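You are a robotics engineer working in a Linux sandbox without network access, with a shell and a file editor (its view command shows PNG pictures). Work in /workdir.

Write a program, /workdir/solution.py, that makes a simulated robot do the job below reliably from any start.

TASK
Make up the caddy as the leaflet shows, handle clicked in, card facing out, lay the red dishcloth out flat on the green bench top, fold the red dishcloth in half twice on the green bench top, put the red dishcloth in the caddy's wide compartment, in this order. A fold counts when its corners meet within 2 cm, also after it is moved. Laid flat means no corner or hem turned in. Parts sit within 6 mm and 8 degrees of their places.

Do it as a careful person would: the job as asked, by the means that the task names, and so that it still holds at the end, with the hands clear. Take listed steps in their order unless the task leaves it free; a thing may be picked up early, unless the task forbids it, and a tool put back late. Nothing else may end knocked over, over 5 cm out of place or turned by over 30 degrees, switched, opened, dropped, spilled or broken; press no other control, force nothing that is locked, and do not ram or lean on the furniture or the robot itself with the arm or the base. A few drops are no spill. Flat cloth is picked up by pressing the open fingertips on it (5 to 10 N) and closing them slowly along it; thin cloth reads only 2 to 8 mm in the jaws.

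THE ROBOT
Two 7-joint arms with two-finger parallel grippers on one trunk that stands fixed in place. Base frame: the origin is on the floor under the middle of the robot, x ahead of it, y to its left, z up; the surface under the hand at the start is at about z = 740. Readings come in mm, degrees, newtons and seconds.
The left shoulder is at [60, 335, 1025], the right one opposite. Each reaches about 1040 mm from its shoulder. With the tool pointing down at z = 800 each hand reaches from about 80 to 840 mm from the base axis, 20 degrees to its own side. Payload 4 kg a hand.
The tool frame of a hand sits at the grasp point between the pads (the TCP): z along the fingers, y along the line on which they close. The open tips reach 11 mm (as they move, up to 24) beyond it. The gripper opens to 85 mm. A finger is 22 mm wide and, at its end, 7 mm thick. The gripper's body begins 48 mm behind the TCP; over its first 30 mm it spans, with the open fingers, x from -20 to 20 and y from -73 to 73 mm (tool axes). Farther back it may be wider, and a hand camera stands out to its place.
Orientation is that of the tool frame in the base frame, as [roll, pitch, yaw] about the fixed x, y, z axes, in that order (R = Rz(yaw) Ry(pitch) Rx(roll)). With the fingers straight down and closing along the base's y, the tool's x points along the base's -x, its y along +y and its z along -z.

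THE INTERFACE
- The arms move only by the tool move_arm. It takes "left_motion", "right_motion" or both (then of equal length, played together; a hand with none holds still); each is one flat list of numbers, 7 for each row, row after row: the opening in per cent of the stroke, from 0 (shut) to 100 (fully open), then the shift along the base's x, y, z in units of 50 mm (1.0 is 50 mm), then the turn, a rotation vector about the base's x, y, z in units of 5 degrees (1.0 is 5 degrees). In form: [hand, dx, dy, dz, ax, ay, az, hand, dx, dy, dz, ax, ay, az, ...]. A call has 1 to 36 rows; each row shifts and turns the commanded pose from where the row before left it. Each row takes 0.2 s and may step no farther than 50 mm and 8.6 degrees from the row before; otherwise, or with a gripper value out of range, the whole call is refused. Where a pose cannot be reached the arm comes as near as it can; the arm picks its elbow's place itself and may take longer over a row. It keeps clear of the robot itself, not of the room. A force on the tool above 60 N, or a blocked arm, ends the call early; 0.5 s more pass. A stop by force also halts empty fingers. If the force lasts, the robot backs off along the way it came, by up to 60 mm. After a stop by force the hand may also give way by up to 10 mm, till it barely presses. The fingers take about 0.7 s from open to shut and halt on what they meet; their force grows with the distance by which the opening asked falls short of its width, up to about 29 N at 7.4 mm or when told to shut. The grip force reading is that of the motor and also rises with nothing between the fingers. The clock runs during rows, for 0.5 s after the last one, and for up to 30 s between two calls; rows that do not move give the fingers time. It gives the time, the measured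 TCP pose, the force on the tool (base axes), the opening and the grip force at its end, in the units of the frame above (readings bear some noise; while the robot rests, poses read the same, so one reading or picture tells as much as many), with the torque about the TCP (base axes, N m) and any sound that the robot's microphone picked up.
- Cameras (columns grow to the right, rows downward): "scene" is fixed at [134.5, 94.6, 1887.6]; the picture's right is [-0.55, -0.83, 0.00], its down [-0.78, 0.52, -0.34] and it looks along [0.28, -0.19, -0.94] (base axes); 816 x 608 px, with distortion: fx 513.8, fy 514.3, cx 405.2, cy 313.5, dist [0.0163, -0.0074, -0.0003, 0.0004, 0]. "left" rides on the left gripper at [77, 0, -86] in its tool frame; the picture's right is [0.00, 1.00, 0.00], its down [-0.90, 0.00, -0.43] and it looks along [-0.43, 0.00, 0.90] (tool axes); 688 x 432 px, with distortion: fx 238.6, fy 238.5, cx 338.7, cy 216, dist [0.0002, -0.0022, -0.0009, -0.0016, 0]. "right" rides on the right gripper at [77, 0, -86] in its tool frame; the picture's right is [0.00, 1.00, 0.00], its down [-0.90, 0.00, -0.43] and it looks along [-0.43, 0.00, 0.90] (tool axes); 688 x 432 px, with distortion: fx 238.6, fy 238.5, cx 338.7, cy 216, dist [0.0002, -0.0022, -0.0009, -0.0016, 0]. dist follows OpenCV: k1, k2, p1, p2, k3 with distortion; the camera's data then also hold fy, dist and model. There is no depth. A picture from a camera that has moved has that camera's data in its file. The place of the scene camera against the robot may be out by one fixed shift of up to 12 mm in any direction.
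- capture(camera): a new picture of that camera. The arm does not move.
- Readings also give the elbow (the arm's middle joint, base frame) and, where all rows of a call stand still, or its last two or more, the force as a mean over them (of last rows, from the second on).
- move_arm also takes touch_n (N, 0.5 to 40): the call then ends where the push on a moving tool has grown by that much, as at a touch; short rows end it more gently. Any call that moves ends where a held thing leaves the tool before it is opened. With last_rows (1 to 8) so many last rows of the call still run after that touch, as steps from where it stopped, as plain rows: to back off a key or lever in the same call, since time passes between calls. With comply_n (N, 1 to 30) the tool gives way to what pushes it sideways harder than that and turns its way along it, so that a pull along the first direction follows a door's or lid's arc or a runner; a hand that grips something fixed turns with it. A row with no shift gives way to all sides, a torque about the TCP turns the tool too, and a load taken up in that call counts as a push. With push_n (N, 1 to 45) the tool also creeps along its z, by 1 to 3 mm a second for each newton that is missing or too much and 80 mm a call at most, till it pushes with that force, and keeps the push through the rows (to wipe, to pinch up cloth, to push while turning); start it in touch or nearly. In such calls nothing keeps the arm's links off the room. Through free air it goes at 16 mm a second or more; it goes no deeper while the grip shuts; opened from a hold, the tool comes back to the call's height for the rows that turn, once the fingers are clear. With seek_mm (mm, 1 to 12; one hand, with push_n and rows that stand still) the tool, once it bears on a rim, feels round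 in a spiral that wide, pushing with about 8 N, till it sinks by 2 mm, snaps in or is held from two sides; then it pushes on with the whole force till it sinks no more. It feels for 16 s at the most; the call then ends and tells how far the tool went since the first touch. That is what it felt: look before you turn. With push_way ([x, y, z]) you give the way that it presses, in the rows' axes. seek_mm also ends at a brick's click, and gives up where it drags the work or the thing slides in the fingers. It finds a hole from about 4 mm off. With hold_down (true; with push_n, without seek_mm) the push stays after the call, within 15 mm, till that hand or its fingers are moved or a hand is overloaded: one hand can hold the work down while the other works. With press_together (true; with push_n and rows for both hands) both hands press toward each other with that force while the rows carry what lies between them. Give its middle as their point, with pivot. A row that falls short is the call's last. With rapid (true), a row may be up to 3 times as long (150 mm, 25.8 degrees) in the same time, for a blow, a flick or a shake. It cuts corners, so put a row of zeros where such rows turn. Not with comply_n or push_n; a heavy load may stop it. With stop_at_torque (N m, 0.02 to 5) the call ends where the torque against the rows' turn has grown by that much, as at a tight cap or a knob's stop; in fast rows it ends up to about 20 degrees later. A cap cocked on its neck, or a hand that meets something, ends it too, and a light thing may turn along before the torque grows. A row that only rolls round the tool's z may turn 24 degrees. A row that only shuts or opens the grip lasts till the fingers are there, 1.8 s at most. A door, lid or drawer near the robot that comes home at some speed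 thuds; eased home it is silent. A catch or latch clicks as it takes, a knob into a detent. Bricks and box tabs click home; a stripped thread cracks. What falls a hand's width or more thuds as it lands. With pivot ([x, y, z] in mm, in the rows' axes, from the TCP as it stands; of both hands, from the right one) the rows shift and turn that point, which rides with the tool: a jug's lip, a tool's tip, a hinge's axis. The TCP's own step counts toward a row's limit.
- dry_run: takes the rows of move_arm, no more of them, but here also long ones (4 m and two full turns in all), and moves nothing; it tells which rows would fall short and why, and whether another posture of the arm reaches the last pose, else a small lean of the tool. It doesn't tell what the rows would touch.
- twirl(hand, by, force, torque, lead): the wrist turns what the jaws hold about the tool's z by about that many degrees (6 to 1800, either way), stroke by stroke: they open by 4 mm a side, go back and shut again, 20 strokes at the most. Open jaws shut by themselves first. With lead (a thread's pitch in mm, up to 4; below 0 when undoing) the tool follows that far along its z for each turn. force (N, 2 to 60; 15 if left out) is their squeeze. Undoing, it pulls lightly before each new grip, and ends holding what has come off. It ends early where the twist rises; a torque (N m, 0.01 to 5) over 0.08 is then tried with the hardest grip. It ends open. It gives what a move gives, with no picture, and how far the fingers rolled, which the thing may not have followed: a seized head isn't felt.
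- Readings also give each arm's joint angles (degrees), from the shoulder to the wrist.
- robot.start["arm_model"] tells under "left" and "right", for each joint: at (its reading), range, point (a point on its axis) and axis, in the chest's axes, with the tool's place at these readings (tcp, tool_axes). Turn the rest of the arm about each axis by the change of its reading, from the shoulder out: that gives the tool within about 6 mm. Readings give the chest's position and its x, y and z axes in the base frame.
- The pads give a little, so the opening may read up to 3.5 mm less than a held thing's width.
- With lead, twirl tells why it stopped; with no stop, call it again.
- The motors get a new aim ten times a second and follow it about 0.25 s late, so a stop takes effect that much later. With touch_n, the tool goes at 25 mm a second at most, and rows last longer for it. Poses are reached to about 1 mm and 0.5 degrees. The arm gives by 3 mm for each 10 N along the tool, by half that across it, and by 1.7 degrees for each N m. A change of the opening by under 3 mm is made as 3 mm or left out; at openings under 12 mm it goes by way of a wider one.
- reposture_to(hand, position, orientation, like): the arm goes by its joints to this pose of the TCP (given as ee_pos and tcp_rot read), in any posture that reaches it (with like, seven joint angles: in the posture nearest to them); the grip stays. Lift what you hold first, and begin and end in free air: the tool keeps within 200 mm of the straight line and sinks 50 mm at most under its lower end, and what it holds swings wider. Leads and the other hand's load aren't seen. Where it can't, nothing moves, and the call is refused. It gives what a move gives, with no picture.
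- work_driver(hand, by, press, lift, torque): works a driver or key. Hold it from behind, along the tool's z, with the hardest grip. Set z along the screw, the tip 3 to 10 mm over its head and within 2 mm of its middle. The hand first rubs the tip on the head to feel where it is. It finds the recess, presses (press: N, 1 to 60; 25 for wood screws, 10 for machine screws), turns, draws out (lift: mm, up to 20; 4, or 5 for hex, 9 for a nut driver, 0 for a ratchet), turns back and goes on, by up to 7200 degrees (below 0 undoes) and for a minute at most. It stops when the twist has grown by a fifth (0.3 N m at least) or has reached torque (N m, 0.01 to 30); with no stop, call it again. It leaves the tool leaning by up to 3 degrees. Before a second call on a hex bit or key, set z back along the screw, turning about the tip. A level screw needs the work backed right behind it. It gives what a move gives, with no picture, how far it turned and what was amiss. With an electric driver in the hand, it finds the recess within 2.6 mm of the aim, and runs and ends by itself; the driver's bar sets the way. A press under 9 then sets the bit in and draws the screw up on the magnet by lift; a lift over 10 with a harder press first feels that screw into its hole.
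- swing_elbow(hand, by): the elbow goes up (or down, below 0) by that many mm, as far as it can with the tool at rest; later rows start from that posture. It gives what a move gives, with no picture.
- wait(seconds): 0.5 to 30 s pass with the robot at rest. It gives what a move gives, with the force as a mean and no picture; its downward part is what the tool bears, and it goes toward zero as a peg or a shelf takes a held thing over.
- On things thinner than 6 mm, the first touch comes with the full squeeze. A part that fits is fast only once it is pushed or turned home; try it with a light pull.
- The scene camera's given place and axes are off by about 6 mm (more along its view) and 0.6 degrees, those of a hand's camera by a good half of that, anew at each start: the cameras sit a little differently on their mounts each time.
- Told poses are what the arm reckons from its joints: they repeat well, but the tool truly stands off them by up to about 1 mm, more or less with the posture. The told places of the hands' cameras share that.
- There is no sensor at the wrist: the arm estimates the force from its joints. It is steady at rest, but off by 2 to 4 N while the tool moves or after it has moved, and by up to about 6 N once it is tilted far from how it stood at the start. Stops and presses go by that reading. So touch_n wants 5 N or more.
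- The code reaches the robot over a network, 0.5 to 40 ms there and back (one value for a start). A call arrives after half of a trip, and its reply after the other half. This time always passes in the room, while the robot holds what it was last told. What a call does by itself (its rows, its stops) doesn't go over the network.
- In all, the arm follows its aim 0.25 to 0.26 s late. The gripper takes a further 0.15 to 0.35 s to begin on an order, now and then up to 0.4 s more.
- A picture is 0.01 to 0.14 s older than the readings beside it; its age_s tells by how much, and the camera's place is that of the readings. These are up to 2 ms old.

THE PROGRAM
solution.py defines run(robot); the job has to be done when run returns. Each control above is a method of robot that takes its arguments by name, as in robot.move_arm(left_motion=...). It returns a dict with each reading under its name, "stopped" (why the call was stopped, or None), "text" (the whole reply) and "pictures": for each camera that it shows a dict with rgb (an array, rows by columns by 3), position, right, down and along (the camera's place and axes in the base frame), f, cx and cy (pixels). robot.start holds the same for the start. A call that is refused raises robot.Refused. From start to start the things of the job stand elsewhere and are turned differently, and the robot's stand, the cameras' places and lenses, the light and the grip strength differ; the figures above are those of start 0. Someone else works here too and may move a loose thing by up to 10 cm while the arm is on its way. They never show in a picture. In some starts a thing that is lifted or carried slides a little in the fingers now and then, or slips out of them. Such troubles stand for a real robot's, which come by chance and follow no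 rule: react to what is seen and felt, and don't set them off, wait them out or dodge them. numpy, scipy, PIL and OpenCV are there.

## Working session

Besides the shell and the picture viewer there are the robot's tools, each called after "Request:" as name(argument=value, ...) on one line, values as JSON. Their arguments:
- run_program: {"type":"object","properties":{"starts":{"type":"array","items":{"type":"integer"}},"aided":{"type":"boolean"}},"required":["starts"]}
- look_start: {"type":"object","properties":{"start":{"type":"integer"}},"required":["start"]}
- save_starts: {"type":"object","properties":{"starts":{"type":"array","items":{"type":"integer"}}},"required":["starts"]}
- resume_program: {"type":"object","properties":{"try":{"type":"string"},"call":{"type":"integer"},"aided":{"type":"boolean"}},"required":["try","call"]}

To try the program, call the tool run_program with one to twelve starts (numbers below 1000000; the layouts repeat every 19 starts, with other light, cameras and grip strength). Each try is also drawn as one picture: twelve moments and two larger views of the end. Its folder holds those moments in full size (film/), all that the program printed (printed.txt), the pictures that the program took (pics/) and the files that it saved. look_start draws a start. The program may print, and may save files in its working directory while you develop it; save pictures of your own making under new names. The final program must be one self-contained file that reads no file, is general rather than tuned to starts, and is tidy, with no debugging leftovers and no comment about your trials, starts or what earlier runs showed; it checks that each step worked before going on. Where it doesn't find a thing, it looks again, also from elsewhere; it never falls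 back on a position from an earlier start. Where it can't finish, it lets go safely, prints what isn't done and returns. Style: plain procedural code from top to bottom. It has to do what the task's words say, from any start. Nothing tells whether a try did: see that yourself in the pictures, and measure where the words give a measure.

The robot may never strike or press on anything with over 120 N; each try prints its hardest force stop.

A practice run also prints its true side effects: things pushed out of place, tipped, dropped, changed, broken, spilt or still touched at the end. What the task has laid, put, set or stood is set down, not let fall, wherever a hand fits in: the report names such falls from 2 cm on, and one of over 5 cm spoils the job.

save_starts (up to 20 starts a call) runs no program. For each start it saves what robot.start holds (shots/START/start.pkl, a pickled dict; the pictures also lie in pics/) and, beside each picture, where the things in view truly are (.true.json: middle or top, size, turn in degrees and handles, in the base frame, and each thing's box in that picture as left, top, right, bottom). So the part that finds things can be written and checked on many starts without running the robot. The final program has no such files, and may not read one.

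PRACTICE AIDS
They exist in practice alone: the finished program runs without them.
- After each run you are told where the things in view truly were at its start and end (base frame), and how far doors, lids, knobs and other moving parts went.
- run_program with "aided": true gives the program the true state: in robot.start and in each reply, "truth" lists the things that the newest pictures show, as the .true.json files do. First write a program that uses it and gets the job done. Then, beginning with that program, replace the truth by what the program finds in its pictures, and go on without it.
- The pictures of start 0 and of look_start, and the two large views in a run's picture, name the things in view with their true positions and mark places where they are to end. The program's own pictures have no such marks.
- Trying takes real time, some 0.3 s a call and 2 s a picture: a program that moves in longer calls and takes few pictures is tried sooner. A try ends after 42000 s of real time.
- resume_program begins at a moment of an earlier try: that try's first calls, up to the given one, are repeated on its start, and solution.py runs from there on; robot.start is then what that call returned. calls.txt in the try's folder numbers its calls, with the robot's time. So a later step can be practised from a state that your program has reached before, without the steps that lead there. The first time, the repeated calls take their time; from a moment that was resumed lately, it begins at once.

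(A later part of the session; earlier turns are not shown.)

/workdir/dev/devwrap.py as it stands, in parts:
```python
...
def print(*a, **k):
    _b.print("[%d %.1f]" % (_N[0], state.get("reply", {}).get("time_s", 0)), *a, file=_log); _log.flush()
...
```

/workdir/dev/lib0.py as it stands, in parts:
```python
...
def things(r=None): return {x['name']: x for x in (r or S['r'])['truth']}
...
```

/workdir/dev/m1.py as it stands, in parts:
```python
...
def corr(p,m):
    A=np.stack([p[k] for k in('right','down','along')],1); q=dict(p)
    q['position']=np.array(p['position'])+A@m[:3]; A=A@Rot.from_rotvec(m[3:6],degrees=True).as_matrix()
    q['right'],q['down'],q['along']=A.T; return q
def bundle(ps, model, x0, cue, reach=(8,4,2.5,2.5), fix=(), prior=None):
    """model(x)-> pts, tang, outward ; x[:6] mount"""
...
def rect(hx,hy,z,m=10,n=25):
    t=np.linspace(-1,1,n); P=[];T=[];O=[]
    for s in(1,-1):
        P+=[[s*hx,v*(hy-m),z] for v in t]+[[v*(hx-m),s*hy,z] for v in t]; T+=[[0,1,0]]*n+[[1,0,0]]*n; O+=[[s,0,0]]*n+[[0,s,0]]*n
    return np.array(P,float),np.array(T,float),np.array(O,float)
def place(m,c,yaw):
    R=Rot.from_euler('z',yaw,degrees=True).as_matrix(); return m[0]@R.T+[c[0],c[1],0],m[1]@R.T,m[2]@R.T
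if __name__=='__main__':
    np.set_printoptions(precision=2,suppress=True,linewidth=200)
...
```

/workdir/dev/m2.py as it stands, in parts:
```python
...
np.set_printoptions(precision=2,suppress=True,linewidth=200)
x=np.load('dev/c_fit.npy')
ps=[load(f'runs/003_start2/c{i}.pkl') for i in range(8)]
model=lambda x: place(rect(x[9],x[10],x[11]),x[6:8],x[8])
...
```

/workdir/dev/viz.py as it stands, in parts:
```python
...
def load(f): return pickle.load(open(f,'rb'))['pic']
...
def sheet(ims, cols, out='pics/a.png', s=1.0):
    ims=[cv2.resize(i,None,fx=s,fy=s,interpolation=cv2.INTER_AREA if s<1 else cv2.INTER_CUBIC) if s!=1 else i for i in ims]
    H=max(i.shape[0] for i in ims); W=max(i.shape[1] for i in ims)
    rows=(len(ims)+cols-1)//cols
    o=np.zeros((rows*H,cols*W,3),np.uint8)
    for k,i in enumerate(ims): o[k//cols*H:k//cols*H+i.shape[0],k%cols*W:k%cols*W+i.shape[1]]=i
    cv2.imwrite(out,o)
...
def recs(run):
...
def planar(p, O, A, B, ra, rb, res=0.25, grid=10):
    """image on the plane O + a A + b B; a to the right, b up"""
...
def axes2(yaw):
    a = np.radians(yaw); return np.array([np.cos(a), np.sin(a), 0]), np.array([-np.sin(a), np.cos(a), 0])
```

View /workdir/pics/a.png

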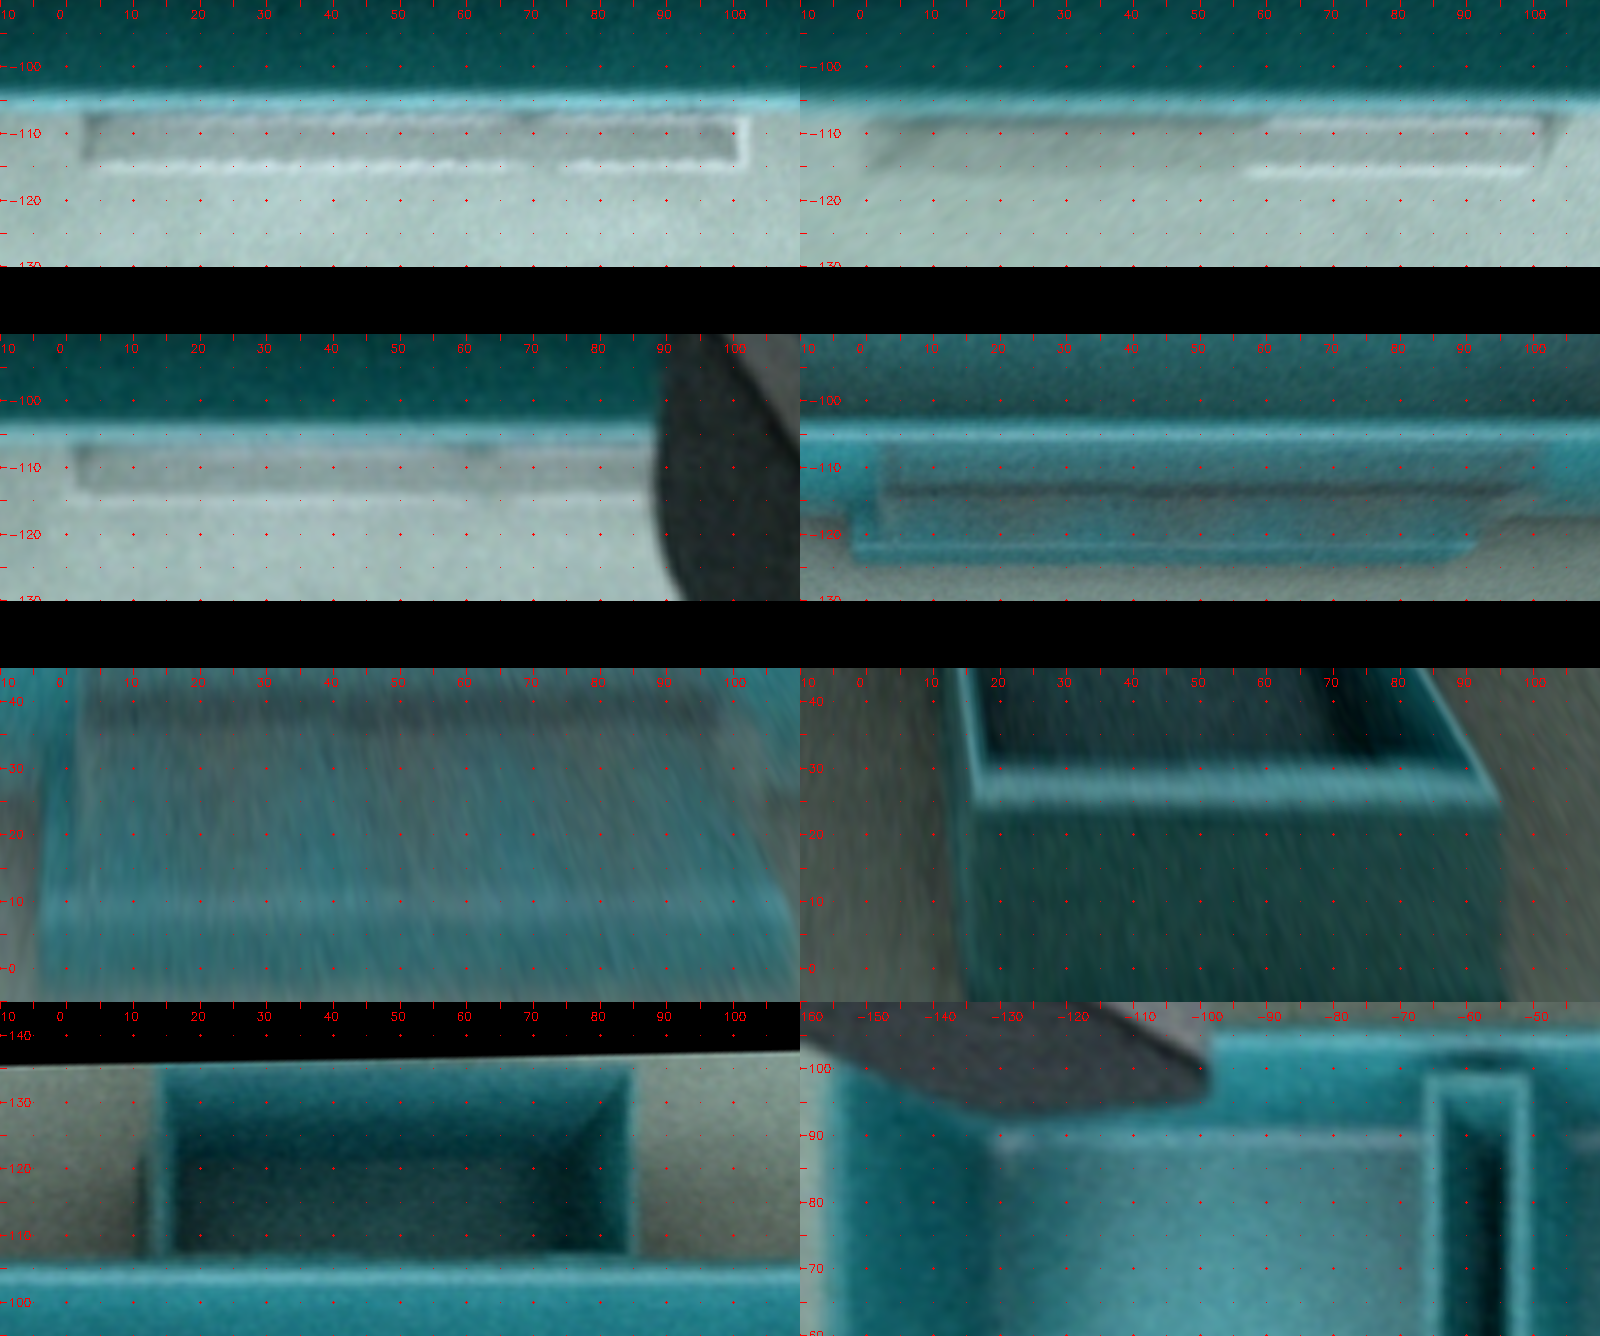

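```bash
cd /workdir; cat > dev/m3.py <<'E'
import sys; sys.path.insert(0,'/workdir')
from dev.m1 import *
np.set_printoptions(precision=2,suppress=True,linewidth=200)
x=np.load('dev/c_fit.npy')
ps=[load(f'runs/003_start2/c{i}.pkl') for i in range(8)]
model=lambda x: place(rect(x[9],x[10],x[11]),x[6:8],x[8])
cue=lambda r: (r[...,2]+r[...,1])/2-1.15*r[...,0]
x[9:11]=155.3,105.3
x=bundle(ps,model,x,cue,fix=[9,10,11],reach=(4,2.5,2.5)); print(x)
np.save('dev/c_fit.npy',x)
ps=[corr(p,x) for p in ps]
A,B=axes2(x[8]); O=np.array([x[6],x[7],740.]); Z=np.array([0,0,1.])
def section(ps,O,L,U,rl,ru,rz,res=.1):
    """average along L; image in the (U,Z) plane; returns one image per view"""
    out=[]
    for p in ps:
        acc=[planar(p,O+l*L,U,Z,ru,rz,res,0).astype(float) for l in np.linspace(*rl,15)]
        out.append(np.mean(acc,0))
    return out
def edges(ims,ru,rz,res=.1):
    cols=[(255,60,60),(60,255,60),(60,60,255),(0,255,255)]; o=np.zeros_like(ims[0])
    for im,c in zip(ims,cols):
        g=cv2.GaussianBlur(im,(0,0),2); m=np.sqrt((cv2.Sobel(g,cv2.CV_64F,1,0)**2+cv2.Sobel(g,cv2.CV_64F,0,1)**2).sum(2)); m=(m/np.percentile(m,99.5)).clip(0,1)**1.3
        o+=m[...,None]*c*.8
    o=o.clip(0,255).astype(np.uint8)
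    for u in range(ru[0],ru[1],5):
        for z in range(rz[0],rz[1],5): cv2.circle(o,(int((u-ru[0])/res),int((rz[1]-z)/res)),1,(255,255,255),-1)
        cv2.putText(o,str(u),(int((u-ru[0])/res)-10,12),0,.38,(255,255,255),1)
    for z in range(rz[0],rz[1],5): cv2.putText(o,str(z),(0,int((rz[1]-z)/res)+4),0,.38,(255,255,255),1)
    return o
if __name__=='__main__':
    rz=(-5,50)
    S=lambda idx,L,U,rl,ru: edges(section([ps[i] for i in idx],O,L,U,rl,ru,rz),ru,rz)
    sheet([S((2,1,6),A,B,(25,75),(95,150)),S((2,5,3),A,B,(15,55),(-135,-80)),S((0,3,7),B,A,(-30,60),(-85,-30)),S((0,3,7),B,A,(0,60),(-175,-120)),S((0,3,7),B,A,(112,128),(-5,50)),S((0,1,5),A,B,(-61,-57),(-120,-65))],3)
E
python dev/m3.py
```

```text
n 326 mad 0.316
[  -4.07   -1.51   -6.93   -0.11    0.38   -0.36  487.23 -238.59   63.63  155.3   105.3   780.  ]
```

View /workdir/pics/a.png

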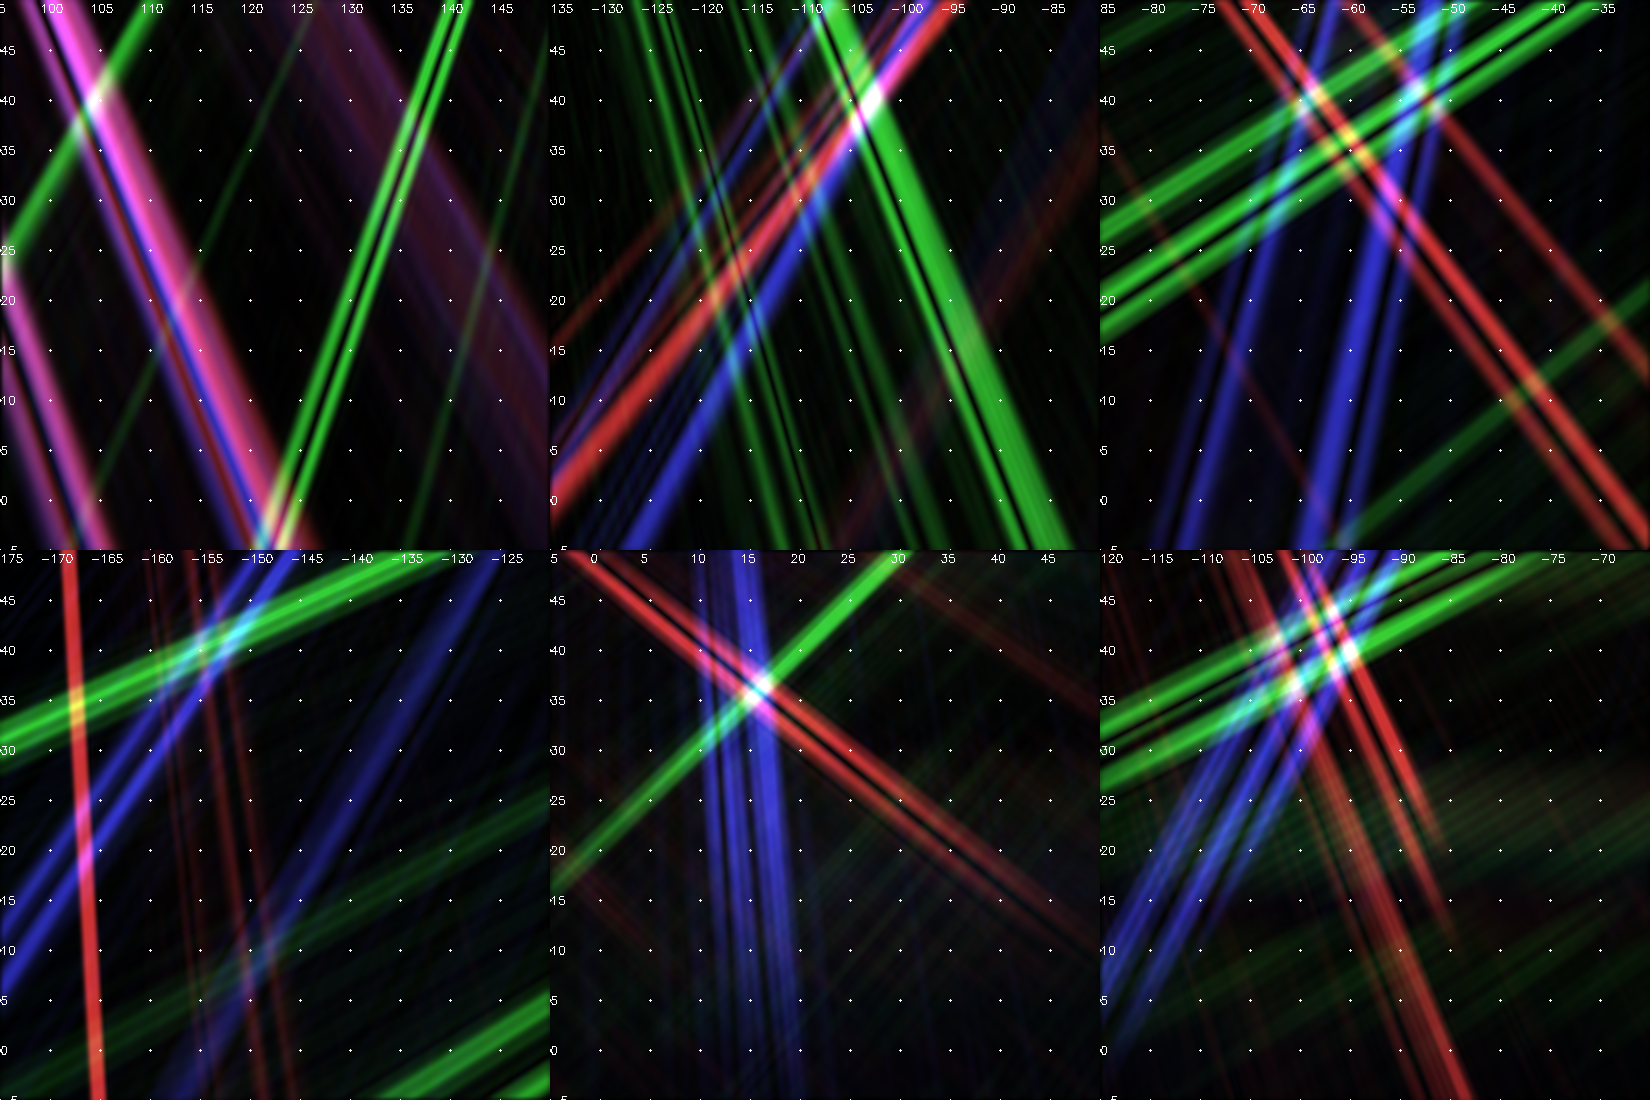

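```bash
cd /workdir
cat > dev/m4.py <<'E'
import sys; sys.path.insert(0,'/workdir')
from dev.m1 import *
np.set_printoptions(precision=2,suppress=True,linewidth=200)
ps=[load(f'runs/003_start2/t{i}.pkl') for i in range(8)]
A,B=axes2(-7); O=np.array([504,369,0.]); Z=np.array([0,0,1.])
sheet([planar(ps[i],O+776*Z,A,B,(-70,90),(-120,120),0.3) for i in (0,2,4,6,3,7)],3)
E
python dev/m4.py
```

```text
(no output)
```

View /workdir/pics/a.png

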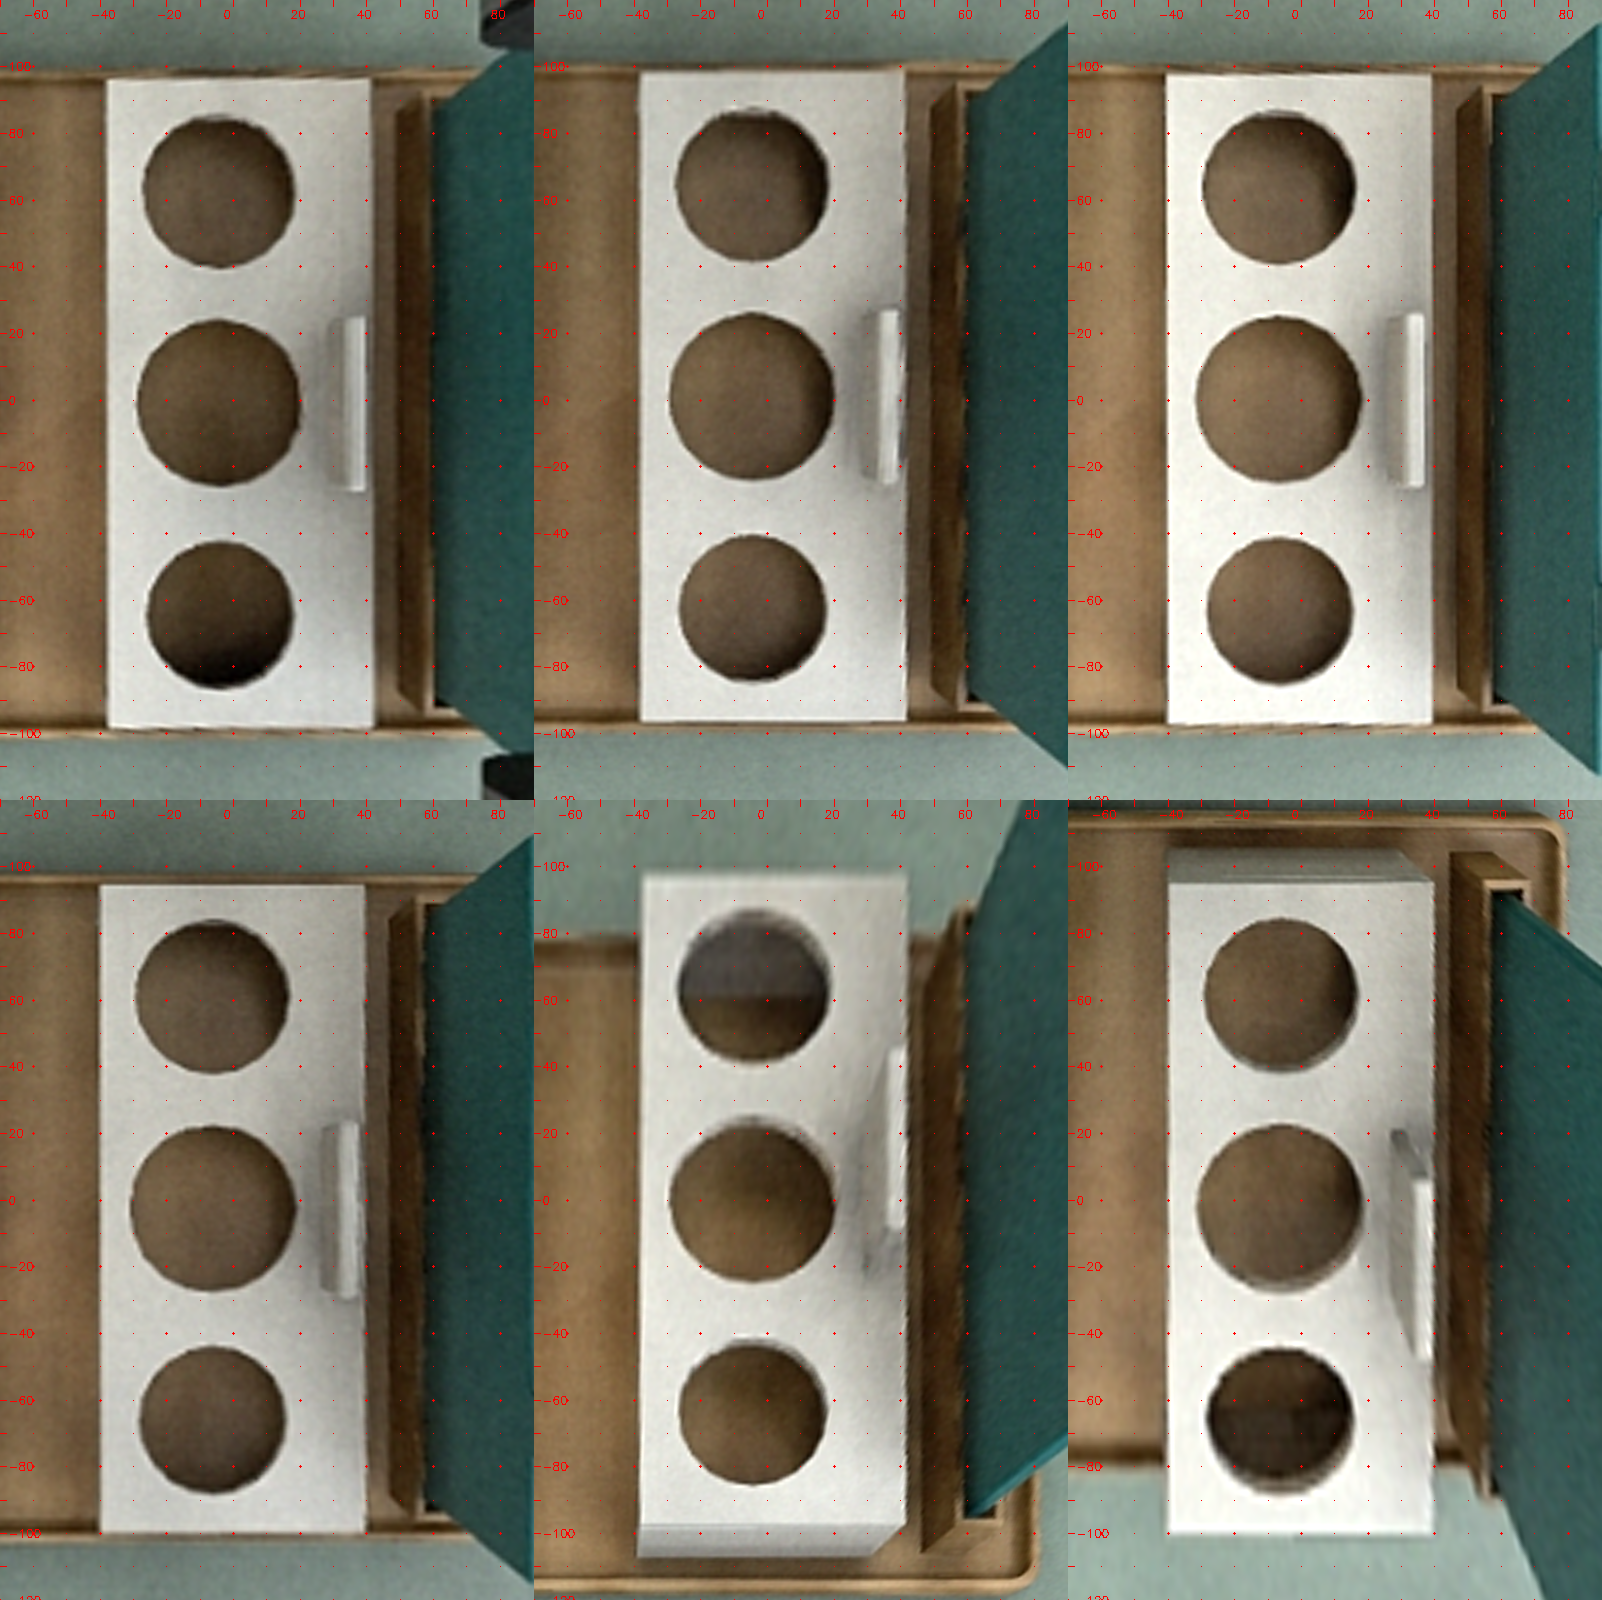

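```bash
cd /workdir; cat > dev/m4.py <<'E'
import sys; sys.path.insert(0,'/workdir')
from dev.m1 import *
np.set_printoptions(precision=2,suppress=True,linewidth=200)
ps=[load(f'runs/003_start2/t{i}.pkl') for i in range(8)]
def circ(c,r,z,n=30):
    a=np.linspace(0,2*np.pi,n,endpoint=False); u=np.stack([np.cos(a),np.sin(a),0*a],1)
    return np.array([c[0],c[1],z])+r*u, u[:,[1,0,2]]*[-1,1,0], -u
cat=lambda *m: tuple(np.concatenate(a) for a in zip(*m))
model=lambda x: place(cat(rect(x[9],x[10],x[11],4),circ((x[12],x[13]),x[14],x[11]),circ((x[12],x[15]),x[16],x[11]),circ((x[12],x[17]),x[18],x[11])),x[6:8],x[8])
x=bundle(ps,model,[0,0,0,0,0,0,504,369,-7,40,98,776,-6,63.5,23,0,25,-63.5,22],lambda r:r[...,2],reach=(4,3,2,2),fix=[11]); print(x)
np.save('dev/t_fit.npy',x)
ps=[corr(p,x) for p in ps]
A,B=axes2(x[8]); O=np.array([x[6],x[7],746.]); Z=np.array([0,0,1.])
sheet([planar(ps[5],O+68*A,B,Z,(-110,110),(-10,140),0.25),planar(ps[0],O+62*A,B,Z,(-110,110),(-10,140),0.25),planar(ps[1],O-100*A,B,Z,(-110,110),(-10,140),0.25),planar(ps[1],O-167.5*A,B,Z,(-110,110),(-10,140),0.25)],2)
E
python dev/m4.py
```

```text
n 770 mad 0.167
[ -1.04  -0.61  -2.74   0.08   0.43  -0.31 505.15 368.74  -6.53  39.97  98.22 776.    -6.13  63.97  23.26  -0.3   25.38 -64.38  22.42]
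```

View /workdir/pics/a.png

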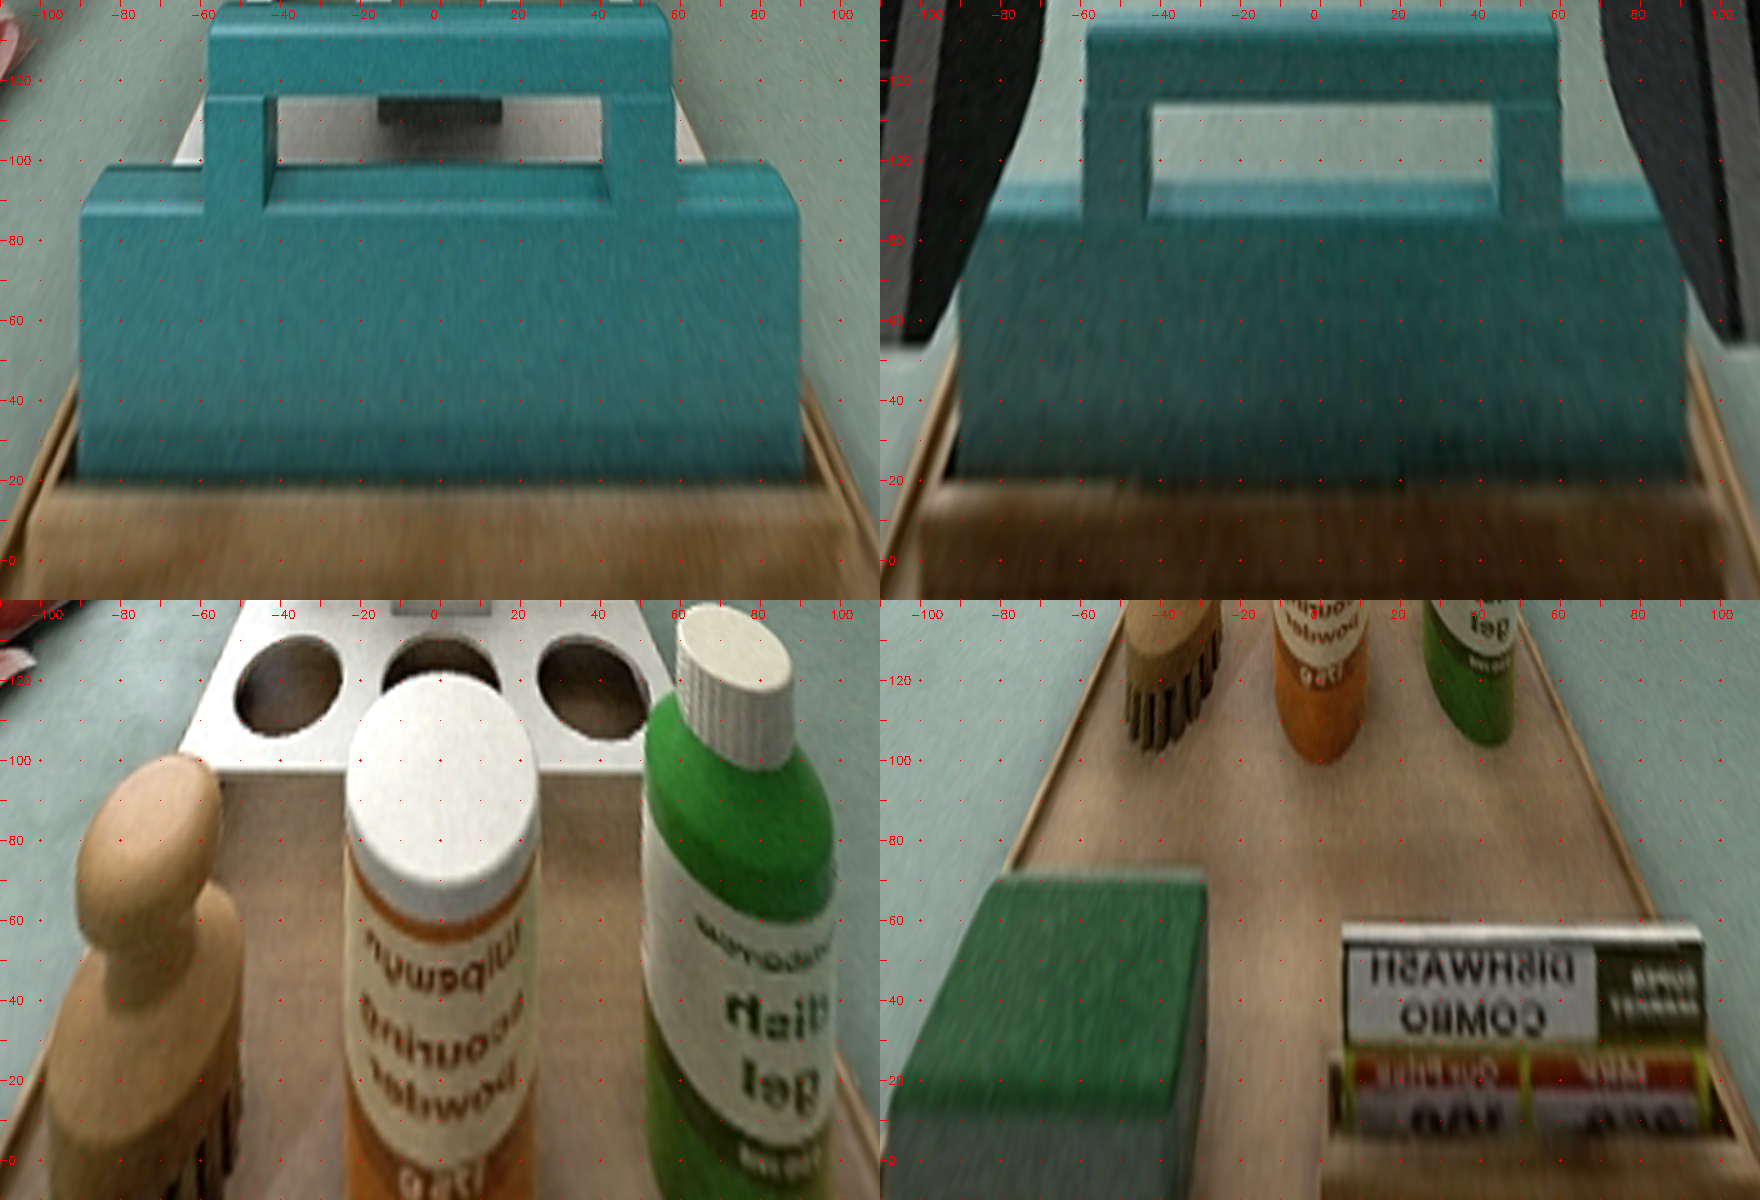

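```bash
cd /workdir
python - <<'E'
import sys; sys.path.insert(0,'/workdir')
from dev.viz import *
import json
for run in ['runs/008_start6','runs/008_start1']:
  last={}
  for r in recs(run):
    for h in ('left','right'):
        if h+'_motion' in r['kw']:
            j=np.round(r[h+'_joint angles']).astype(int)
            if h not in last or abs(j-last[h]).max()>15: print(r['n'],h[0],np.round(r[h+'_ee_pos']).astype(int),j,np.round(r[h+'_elbow']).astype(int)); last[h]=j
  print()
s=pickle.load(open('shots/0/start.pkl','rb'))
for j in s['arm_model']['right']['joints'] if 'joints' in s['arm_model']['right'] else [s['arm_model']['right']]: print(j)
for i in range(19):
    T={}
    for c in ['scene','left','right']:
        for t in json.load(open(f'shots/{i}/pics/000_{c}.true.json'))['things']: T[t['name']]=t
    b=np.array(T['green bench top']['top'][:2]); f=lambda n:(np.array(T[n]['centre'][:2])-b).astype(int).tolist()+[int(T[n].get('yaw',0))] if n in T else None
    print(i,b,*[f(n) for n in('teal caddy','red dishcloth','caddy leaflet','caddy parts tray')])
E
```

```text
1 l [462 120 925] [  8  29 -18  95  -3  59 108] [ 261  308 1394]
1 r [ 416 -313 1049] [ -39   65 -125   97   57  118  175] [ 344 -579 1210]
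3 l [422  -3 770] [38 45 -8 96  9 39 75] [ 298  153 1323]
7 l [ 409 -134 1115] [ 48  35 -12  46   7  94  68] [ 225  153 1369]
8 l [409 234 880] [  9  21  -7 116   3  43 107] [ 208  312 1418]
9 r [393 -39 926] [  10   76 -108   92   75  118  175] [ 462 -269 1135]
16 l [ 410  366 1051] [ 24   7  34 100  -4  75 -79] [ 110  315 1442]
18 r [ 408 -164  879] [ -12   89 -120  111   77  117  175] [ 468 -434 1040]
19 l [387  45 897] [  59   31   15   96    6   60 -119] [ 177  146 1385]
21 l [362 194 770] [ 26  33   2 128  -5  19 -71] [ 270  236 1377]
28 l [250 168 800] [ 44  23   5 141  -7  16 -85] [ 183  220 1412]
28 r [249 -98 800] [  3  80 -98 131  76  90 142] [ 473 -318 1106]
30 l [397   4 938] [  60   32   13   86    5   69 -120] [ 178  140 1381]
32 l [453   0 770] [ 29  48 -18  92  19  43  -9] [ 335  183 1307]
36 l [507  90 951] [ 15  33 -22  82  13  67   8] [ 282  278 1378]
36 r [411 -85 958] [  -1   78 -120   96   73  118  176] [ 470 -354 1118]
38 l [255 145 768] [ 36  31  -9 139  24  11 -21] [ 237  206 1386]
38 r [254 -75 768] [  6  84 -94 129  83  90 142] [ 477 -297 1074]
40 l [255 146 838] [ 25  19 -22 135  15  28 -13] [ 183  278 1424]
41 l [298  62 943] [ 42  11 -16 117  16  48 -55] [ 123  281 1438]
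41 r [ 356 -268  952] [ -28   79 -130  118   59  117  176] [ 415 -539 1111]

1 l [505  88 926] [  9  36 -22  83   2  64 103] [ 303  299 1367]
1 r [ 421 -356 1041] [  43   63  128  100  -53  117 -176] [ 346  -83 1210]
3 l [388  -3 769] [  7  70 -74 100  72  71  75] [ 451  290 1175]
7 l [387  -3 887] [   8   80 -108   95   79  106   70] [ 472  285 1101]
8 l [410 135 881] [ -15   75 -104  108   71   98   80] [ 448  445 1140]

{'at': [29.8, 31.21, 54.8, 82.46, -25.56, 79.42, -154.32], 'range': [[-175.0, 175.0], [-126.0, 126.0], [-175.0, 175.0], [2.0, 145.0], [-175.0, 175.0], [-117.0, 117.0], [-175.0, 175.0]], 'point': [[60.0, -330.0, -128.4], [62.7, -334.7, 0.0], [160.5, -286.0, 179.9], [257.1, -226.4, 357.2], [443.7, -309.9, 316.1], [537.6, -354.9, 296.6], [537.7, -354.6, 129.2]], 'axis': [[0.0, 0.0, 1.0], [-0.4969, 0.8678, 0.0], [-0.4497, -0.2575, -0.8552], [0.32, 0.8475, -0.4234], [-0.8857, 0.4263, 0.184], [0.4338, 0.901, 0.0007], [0.0001, -0.0008, 1.0]], 'slides': [False, False, False, False, False, False, False], 'tcp': [537.7, -354.5, -12.9], 'tool_axes': [[-1.0, 0.0005, 0.0001], [0.0005, 1.0, 0.0008], [-0.0001, 0.0008, -1.0]]}
0 [620. -35.] [-191, -198, -129] [-130, 23, 0] [152, -54, -80] [-234, 324, -94]
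1 [620. -35.] [-205, -294, -100] [-153, 71, 0] [119, -11, -105] [-240, 305, -90]
2 [670.  65.] [-194, -296, 64] [-135, 25, 0] None [-215, 310, -97]
3 [620.  65.] [-182, -228, 178] [-203, -13, 0] [153, -27, -102] [-220, 337, -87]
4 [620.  65.] [-155, -287, -50] [-197, -21, 0] None [-215, 319, -86]
5 [620.  65.] [-207, -218, 89] [-174, 7, 0] [123, -48, -107] [-224, 336, -79]
6 [620.  65.] [-183, -443, -128] [-186, -2, 0] [74, 59, -89] [-218, 326, -94]
7 [620.  65.] [-169, -304, -149] [-126, 54, 0] [196, -38, -95] [-208, 308, -95]
8 [720. 115.] [-164, -318, -19] [-165, 1, 0] None [-233, 340, -87]
9 [620.  65.] [-179, -198, -13] [-154, -8, 0] [180, 10, -103] [-219, 299, -95]
10 [670.  65.] [-145, -246, -88] [-179, -30, 0] [175, -50, -92] [-227, 331, -96]
11 [620. 115.] [-205, -364, 99] [-155, -24, 0] [86, 47, -95] [-228, 334, -94]
12 [620. 165.] [-176, -250, 73] [-92, 3, 0] [164, -73, -94] [-231, 332, -84]
13 [620.  65.] [-201, -193, -13] [-107, -26, 0] None [-210, 338, -87]
14 [620.  65.] [-149, -253, 79] [-147, -4, 0] [169, 25, -75] [-222, 317, -89]
15 [620.  65.] [-200, -264, 102] [-129, 27, 0] [145, 8, -94] [-215, 308, -93]
16 [620. -35.] [-157, -267, 116] [-142, -9, 0] None [-222, 304, -96]
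17 [620.  65.] [-152, -295, 26] [-176, 72, 0] [192, -56, -80] [-216, 323, -84]
18 [620.  65.] [-179, -303, -124] [-147, -47, 0] [157, -39, -85] [-216, 327, -91]
```

```bash
cd /workdir; python - <<'E'
import sys; sys.path.insert(0,'/workdir')
from dev.viz import *
for run,st in [('runs/008_start6',6),('runs/008_start1',1)]:
  s=pickle.load(open(f'shots/{st}/start.pkl','rb')); print(s['right_joint angles'],s['right_ee_pos'],s['right_tcp_rot'])
  r=recs(run)[0]; m=np.array(r['kw']['right_motion']).reshape(-1,7); print(len(m),m.sum(0)*[0,50,50,50,5,5,5], r['right_tcp_rot'],r['time_s']); print([l for l in r['text'].split('\n') if ':' not in l[:30]])
for i in range(19):
  s=pickle.load(open(f'shots/{i}/start.pkl','rb')); print(i,np.round(s['left_joint angles']),np.round(s['right_joint angles']),s['left_ee_pos'],s['right_ee_pos'])
E
grep -n "def nearest_yaw" -A6 runs/008_start6/solution.py; grep -n "expected" runs/008_start6/solution.py
```

```text
[-33.8, 33.4, -74.3, 84.9, 32.2, 85.7, 139.7] [478.7, -257.6, 1050.1] [-179.9, 0.1, -180.0]
12 [ 0.00000000e+00 -7.87000000e+01 -7.24000000e+01 -1.00000000e-01
  2.13174471e-02  1.78396961e-01  8.99999962e+01] [-179.7, -0.1, -110.6] 2.7
['right hand out of reach, approached as far as the arm can: row 10 (row 10: joint 6, 7 at its end (1 is at the shoulder); short by 6.0 mm and 5.0 degrees)', "left joints allow a turn about the tool's z of: [130.0, -340.0]", "right joints allow a turn about the tool's z of: [360.0, 0.0]"]
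[19.3, 28.1, 54.0, 86.4, -23.0, 77.3, -143.3] [503.8, -447.3, 1012.2] [-180.0, 0.0, -179.8]
12 [   0.  -103.8  117.3   37.8    0.     0.   -90.2] [179.9, 0.2, 108.8] 2.8
['right hand out of reach, approached as far as the arm can: row 10 (row 10: joint 6, 7 at its end (1 is at the shoulder); short by 7.0 mm and 4.0 degrees)', "left joints allow a turn about the tool's z of: [120.0, -320.0]", "right joints allow a turn about the tool's z of: [0.0, -360.0]"]
0 [  5.  34. -36.  71.  19.  81. 141.] [  30.   31.   55.   82.  -26.   79. -154.] [530.5, 115.6, 1017.7] [537.7, -354.4, 1012.1]
1 [ 15.  36. -30.  56.  17.  91. 141.] [  19.   28.   54.   86.  -23.   77. -143.] [539.5, 66.5, 1063.6] [503.8, -447.3, 1012.2]
2 [  6.  18. -30.  79.   9.  85. 144.] [-39.  34. -82.  84.  34.  90. 140.] [439.9, 133.0, 1090.6] [467.7, -277.5, 1072.8]
3 [  3.  16. -29.  87.   8.  80. 148.] [ -2.  19. -40.  82.  12.  84. 142.] [429.9, 162.7, 1066.3] [436.5, -145.7, 1079.1]
4 [ 12.  20. -25.  77.   8.  85. 144.] [-26.  31. -62.  86.  28.  80. 143.] [444.8, 115.4, 1086.6] [487.9, -238.4, 1026.3]
5 [  8.  18. -25.  87.   8.  77. 146.] [-30.  30. -69.  79.  28.  89. 143.] [437.3, 143.0, 1047.2] [484.0, -247.4, 1079.1]
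6 [  9.  20. -27.  83.   9.  79. 143.] [-34.  33. -74.  85.  32.  86. 140.] [442.6, 124.9, 1055.9] [478.7, -257.6, 1050.1]
7 [ -2.  33. -42.  74.  21.  81. 142.] [-41.  35. -82.  88.  35.  88. 139.] [522.9, 148.6, 1025.2] [464.0, -283.7, 1054.8]
8 [-24.  33. -64.  83.  30.  82. 140.] [ -1.  20. -39.  85.  12.  80. 142.] [494.5, 225.3, 1032.1] [437.7, -140.6, 1057.6]
9 [ -6.  23. -29.  83.  11.  77. 156.] [-31.  33. -69.  88.  31.  80. 140.] [495.9, 222.3, 1036.0] [482.3, -250.6, 1022.2]
10 [-13.  26. -39.  90.  17.  70. 152.] [-13.  31. -51.  80.  24.  81. 143.] [492.1, 229.9, 991.4] [507.9, -193.1, 1030.2]
11 [ -4.  16. -38.  85.  10.  82. 146.] [ -2.  19. -39.  81.  12.  84. 143.] [428.3, 167.2, 1076.5] [436.2, -145.6, 1086.9]
12 [134. -44.  79.  88.  44.  99. 129.] [  8.  34. -32.  69.  17.  82. 142.] [459.8, 289.7, 1074.7] [532.2, -108.0, 1022.7]
13 [ -2.  13. -30.  86.   6.  83. 152.] [-26.  30. -59.  89.  26.  76. 144.] [420.4, 186.2, 1087.7] [487.1, -241.6, 1008.8]
14 [ -2.  17. -37.  86.  10.  80. 145.] [-34.  36. -77.  86.  35.  86. 137.] [431.6, 157.4, 1065.2] [479.3, -256.7, 1040.6]
15 [ -8.  26. -37.  84.  16.  75. 150.] [-38.  35. -80.  86.  34.  87. 139.] [502.5, 207.0, 1014.7] [470.3, -272.8, 1053.7]
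16 [ 13.  21. -25.  75.   9.  86. 142.] [-40.  39. -83.  92.  39.  85. 134.] [447.5, 105.1, 1091.4] [466.7, -278.4, 1021.8]
17 [ -7.  28. -39.  78.  17.  80. 148.] [-31.  22. -72.  88.  21.  85. 138.] [508.5, 191.1, 1038.0] [413.1, -201.6, 1083.8]
18 [ -6.  16. -38.  88.  10.  79. 147.] [-20.  32. -58.  83.  28.  80. 140.] [425.6, 173.5, 1063.6] [501.7, -209.7, 1020.0]
150:def nearest_yaw(hand, xy, yaw, period=180.0, near=None):
151-    """Of the yaws that differ by the period, the comfortable one nearest to the present one."""
152-    near = here(hand)[3] if near is None else near
153-    choices = [yaw + period * k for k in range(-8, 9)]
154-    return min(choices, key=lambda y: abs(y - near) + 100 * max(0, abs(y - easy_yaw(hand, xy)) - 140))
155-
156-
74:        expected = easy_yaw(hand, place) - reply[hand + "_joint angles"][6]
75:        yaw = expected + wrap(angle_of(-upright[:2, 0]) - expected)
```

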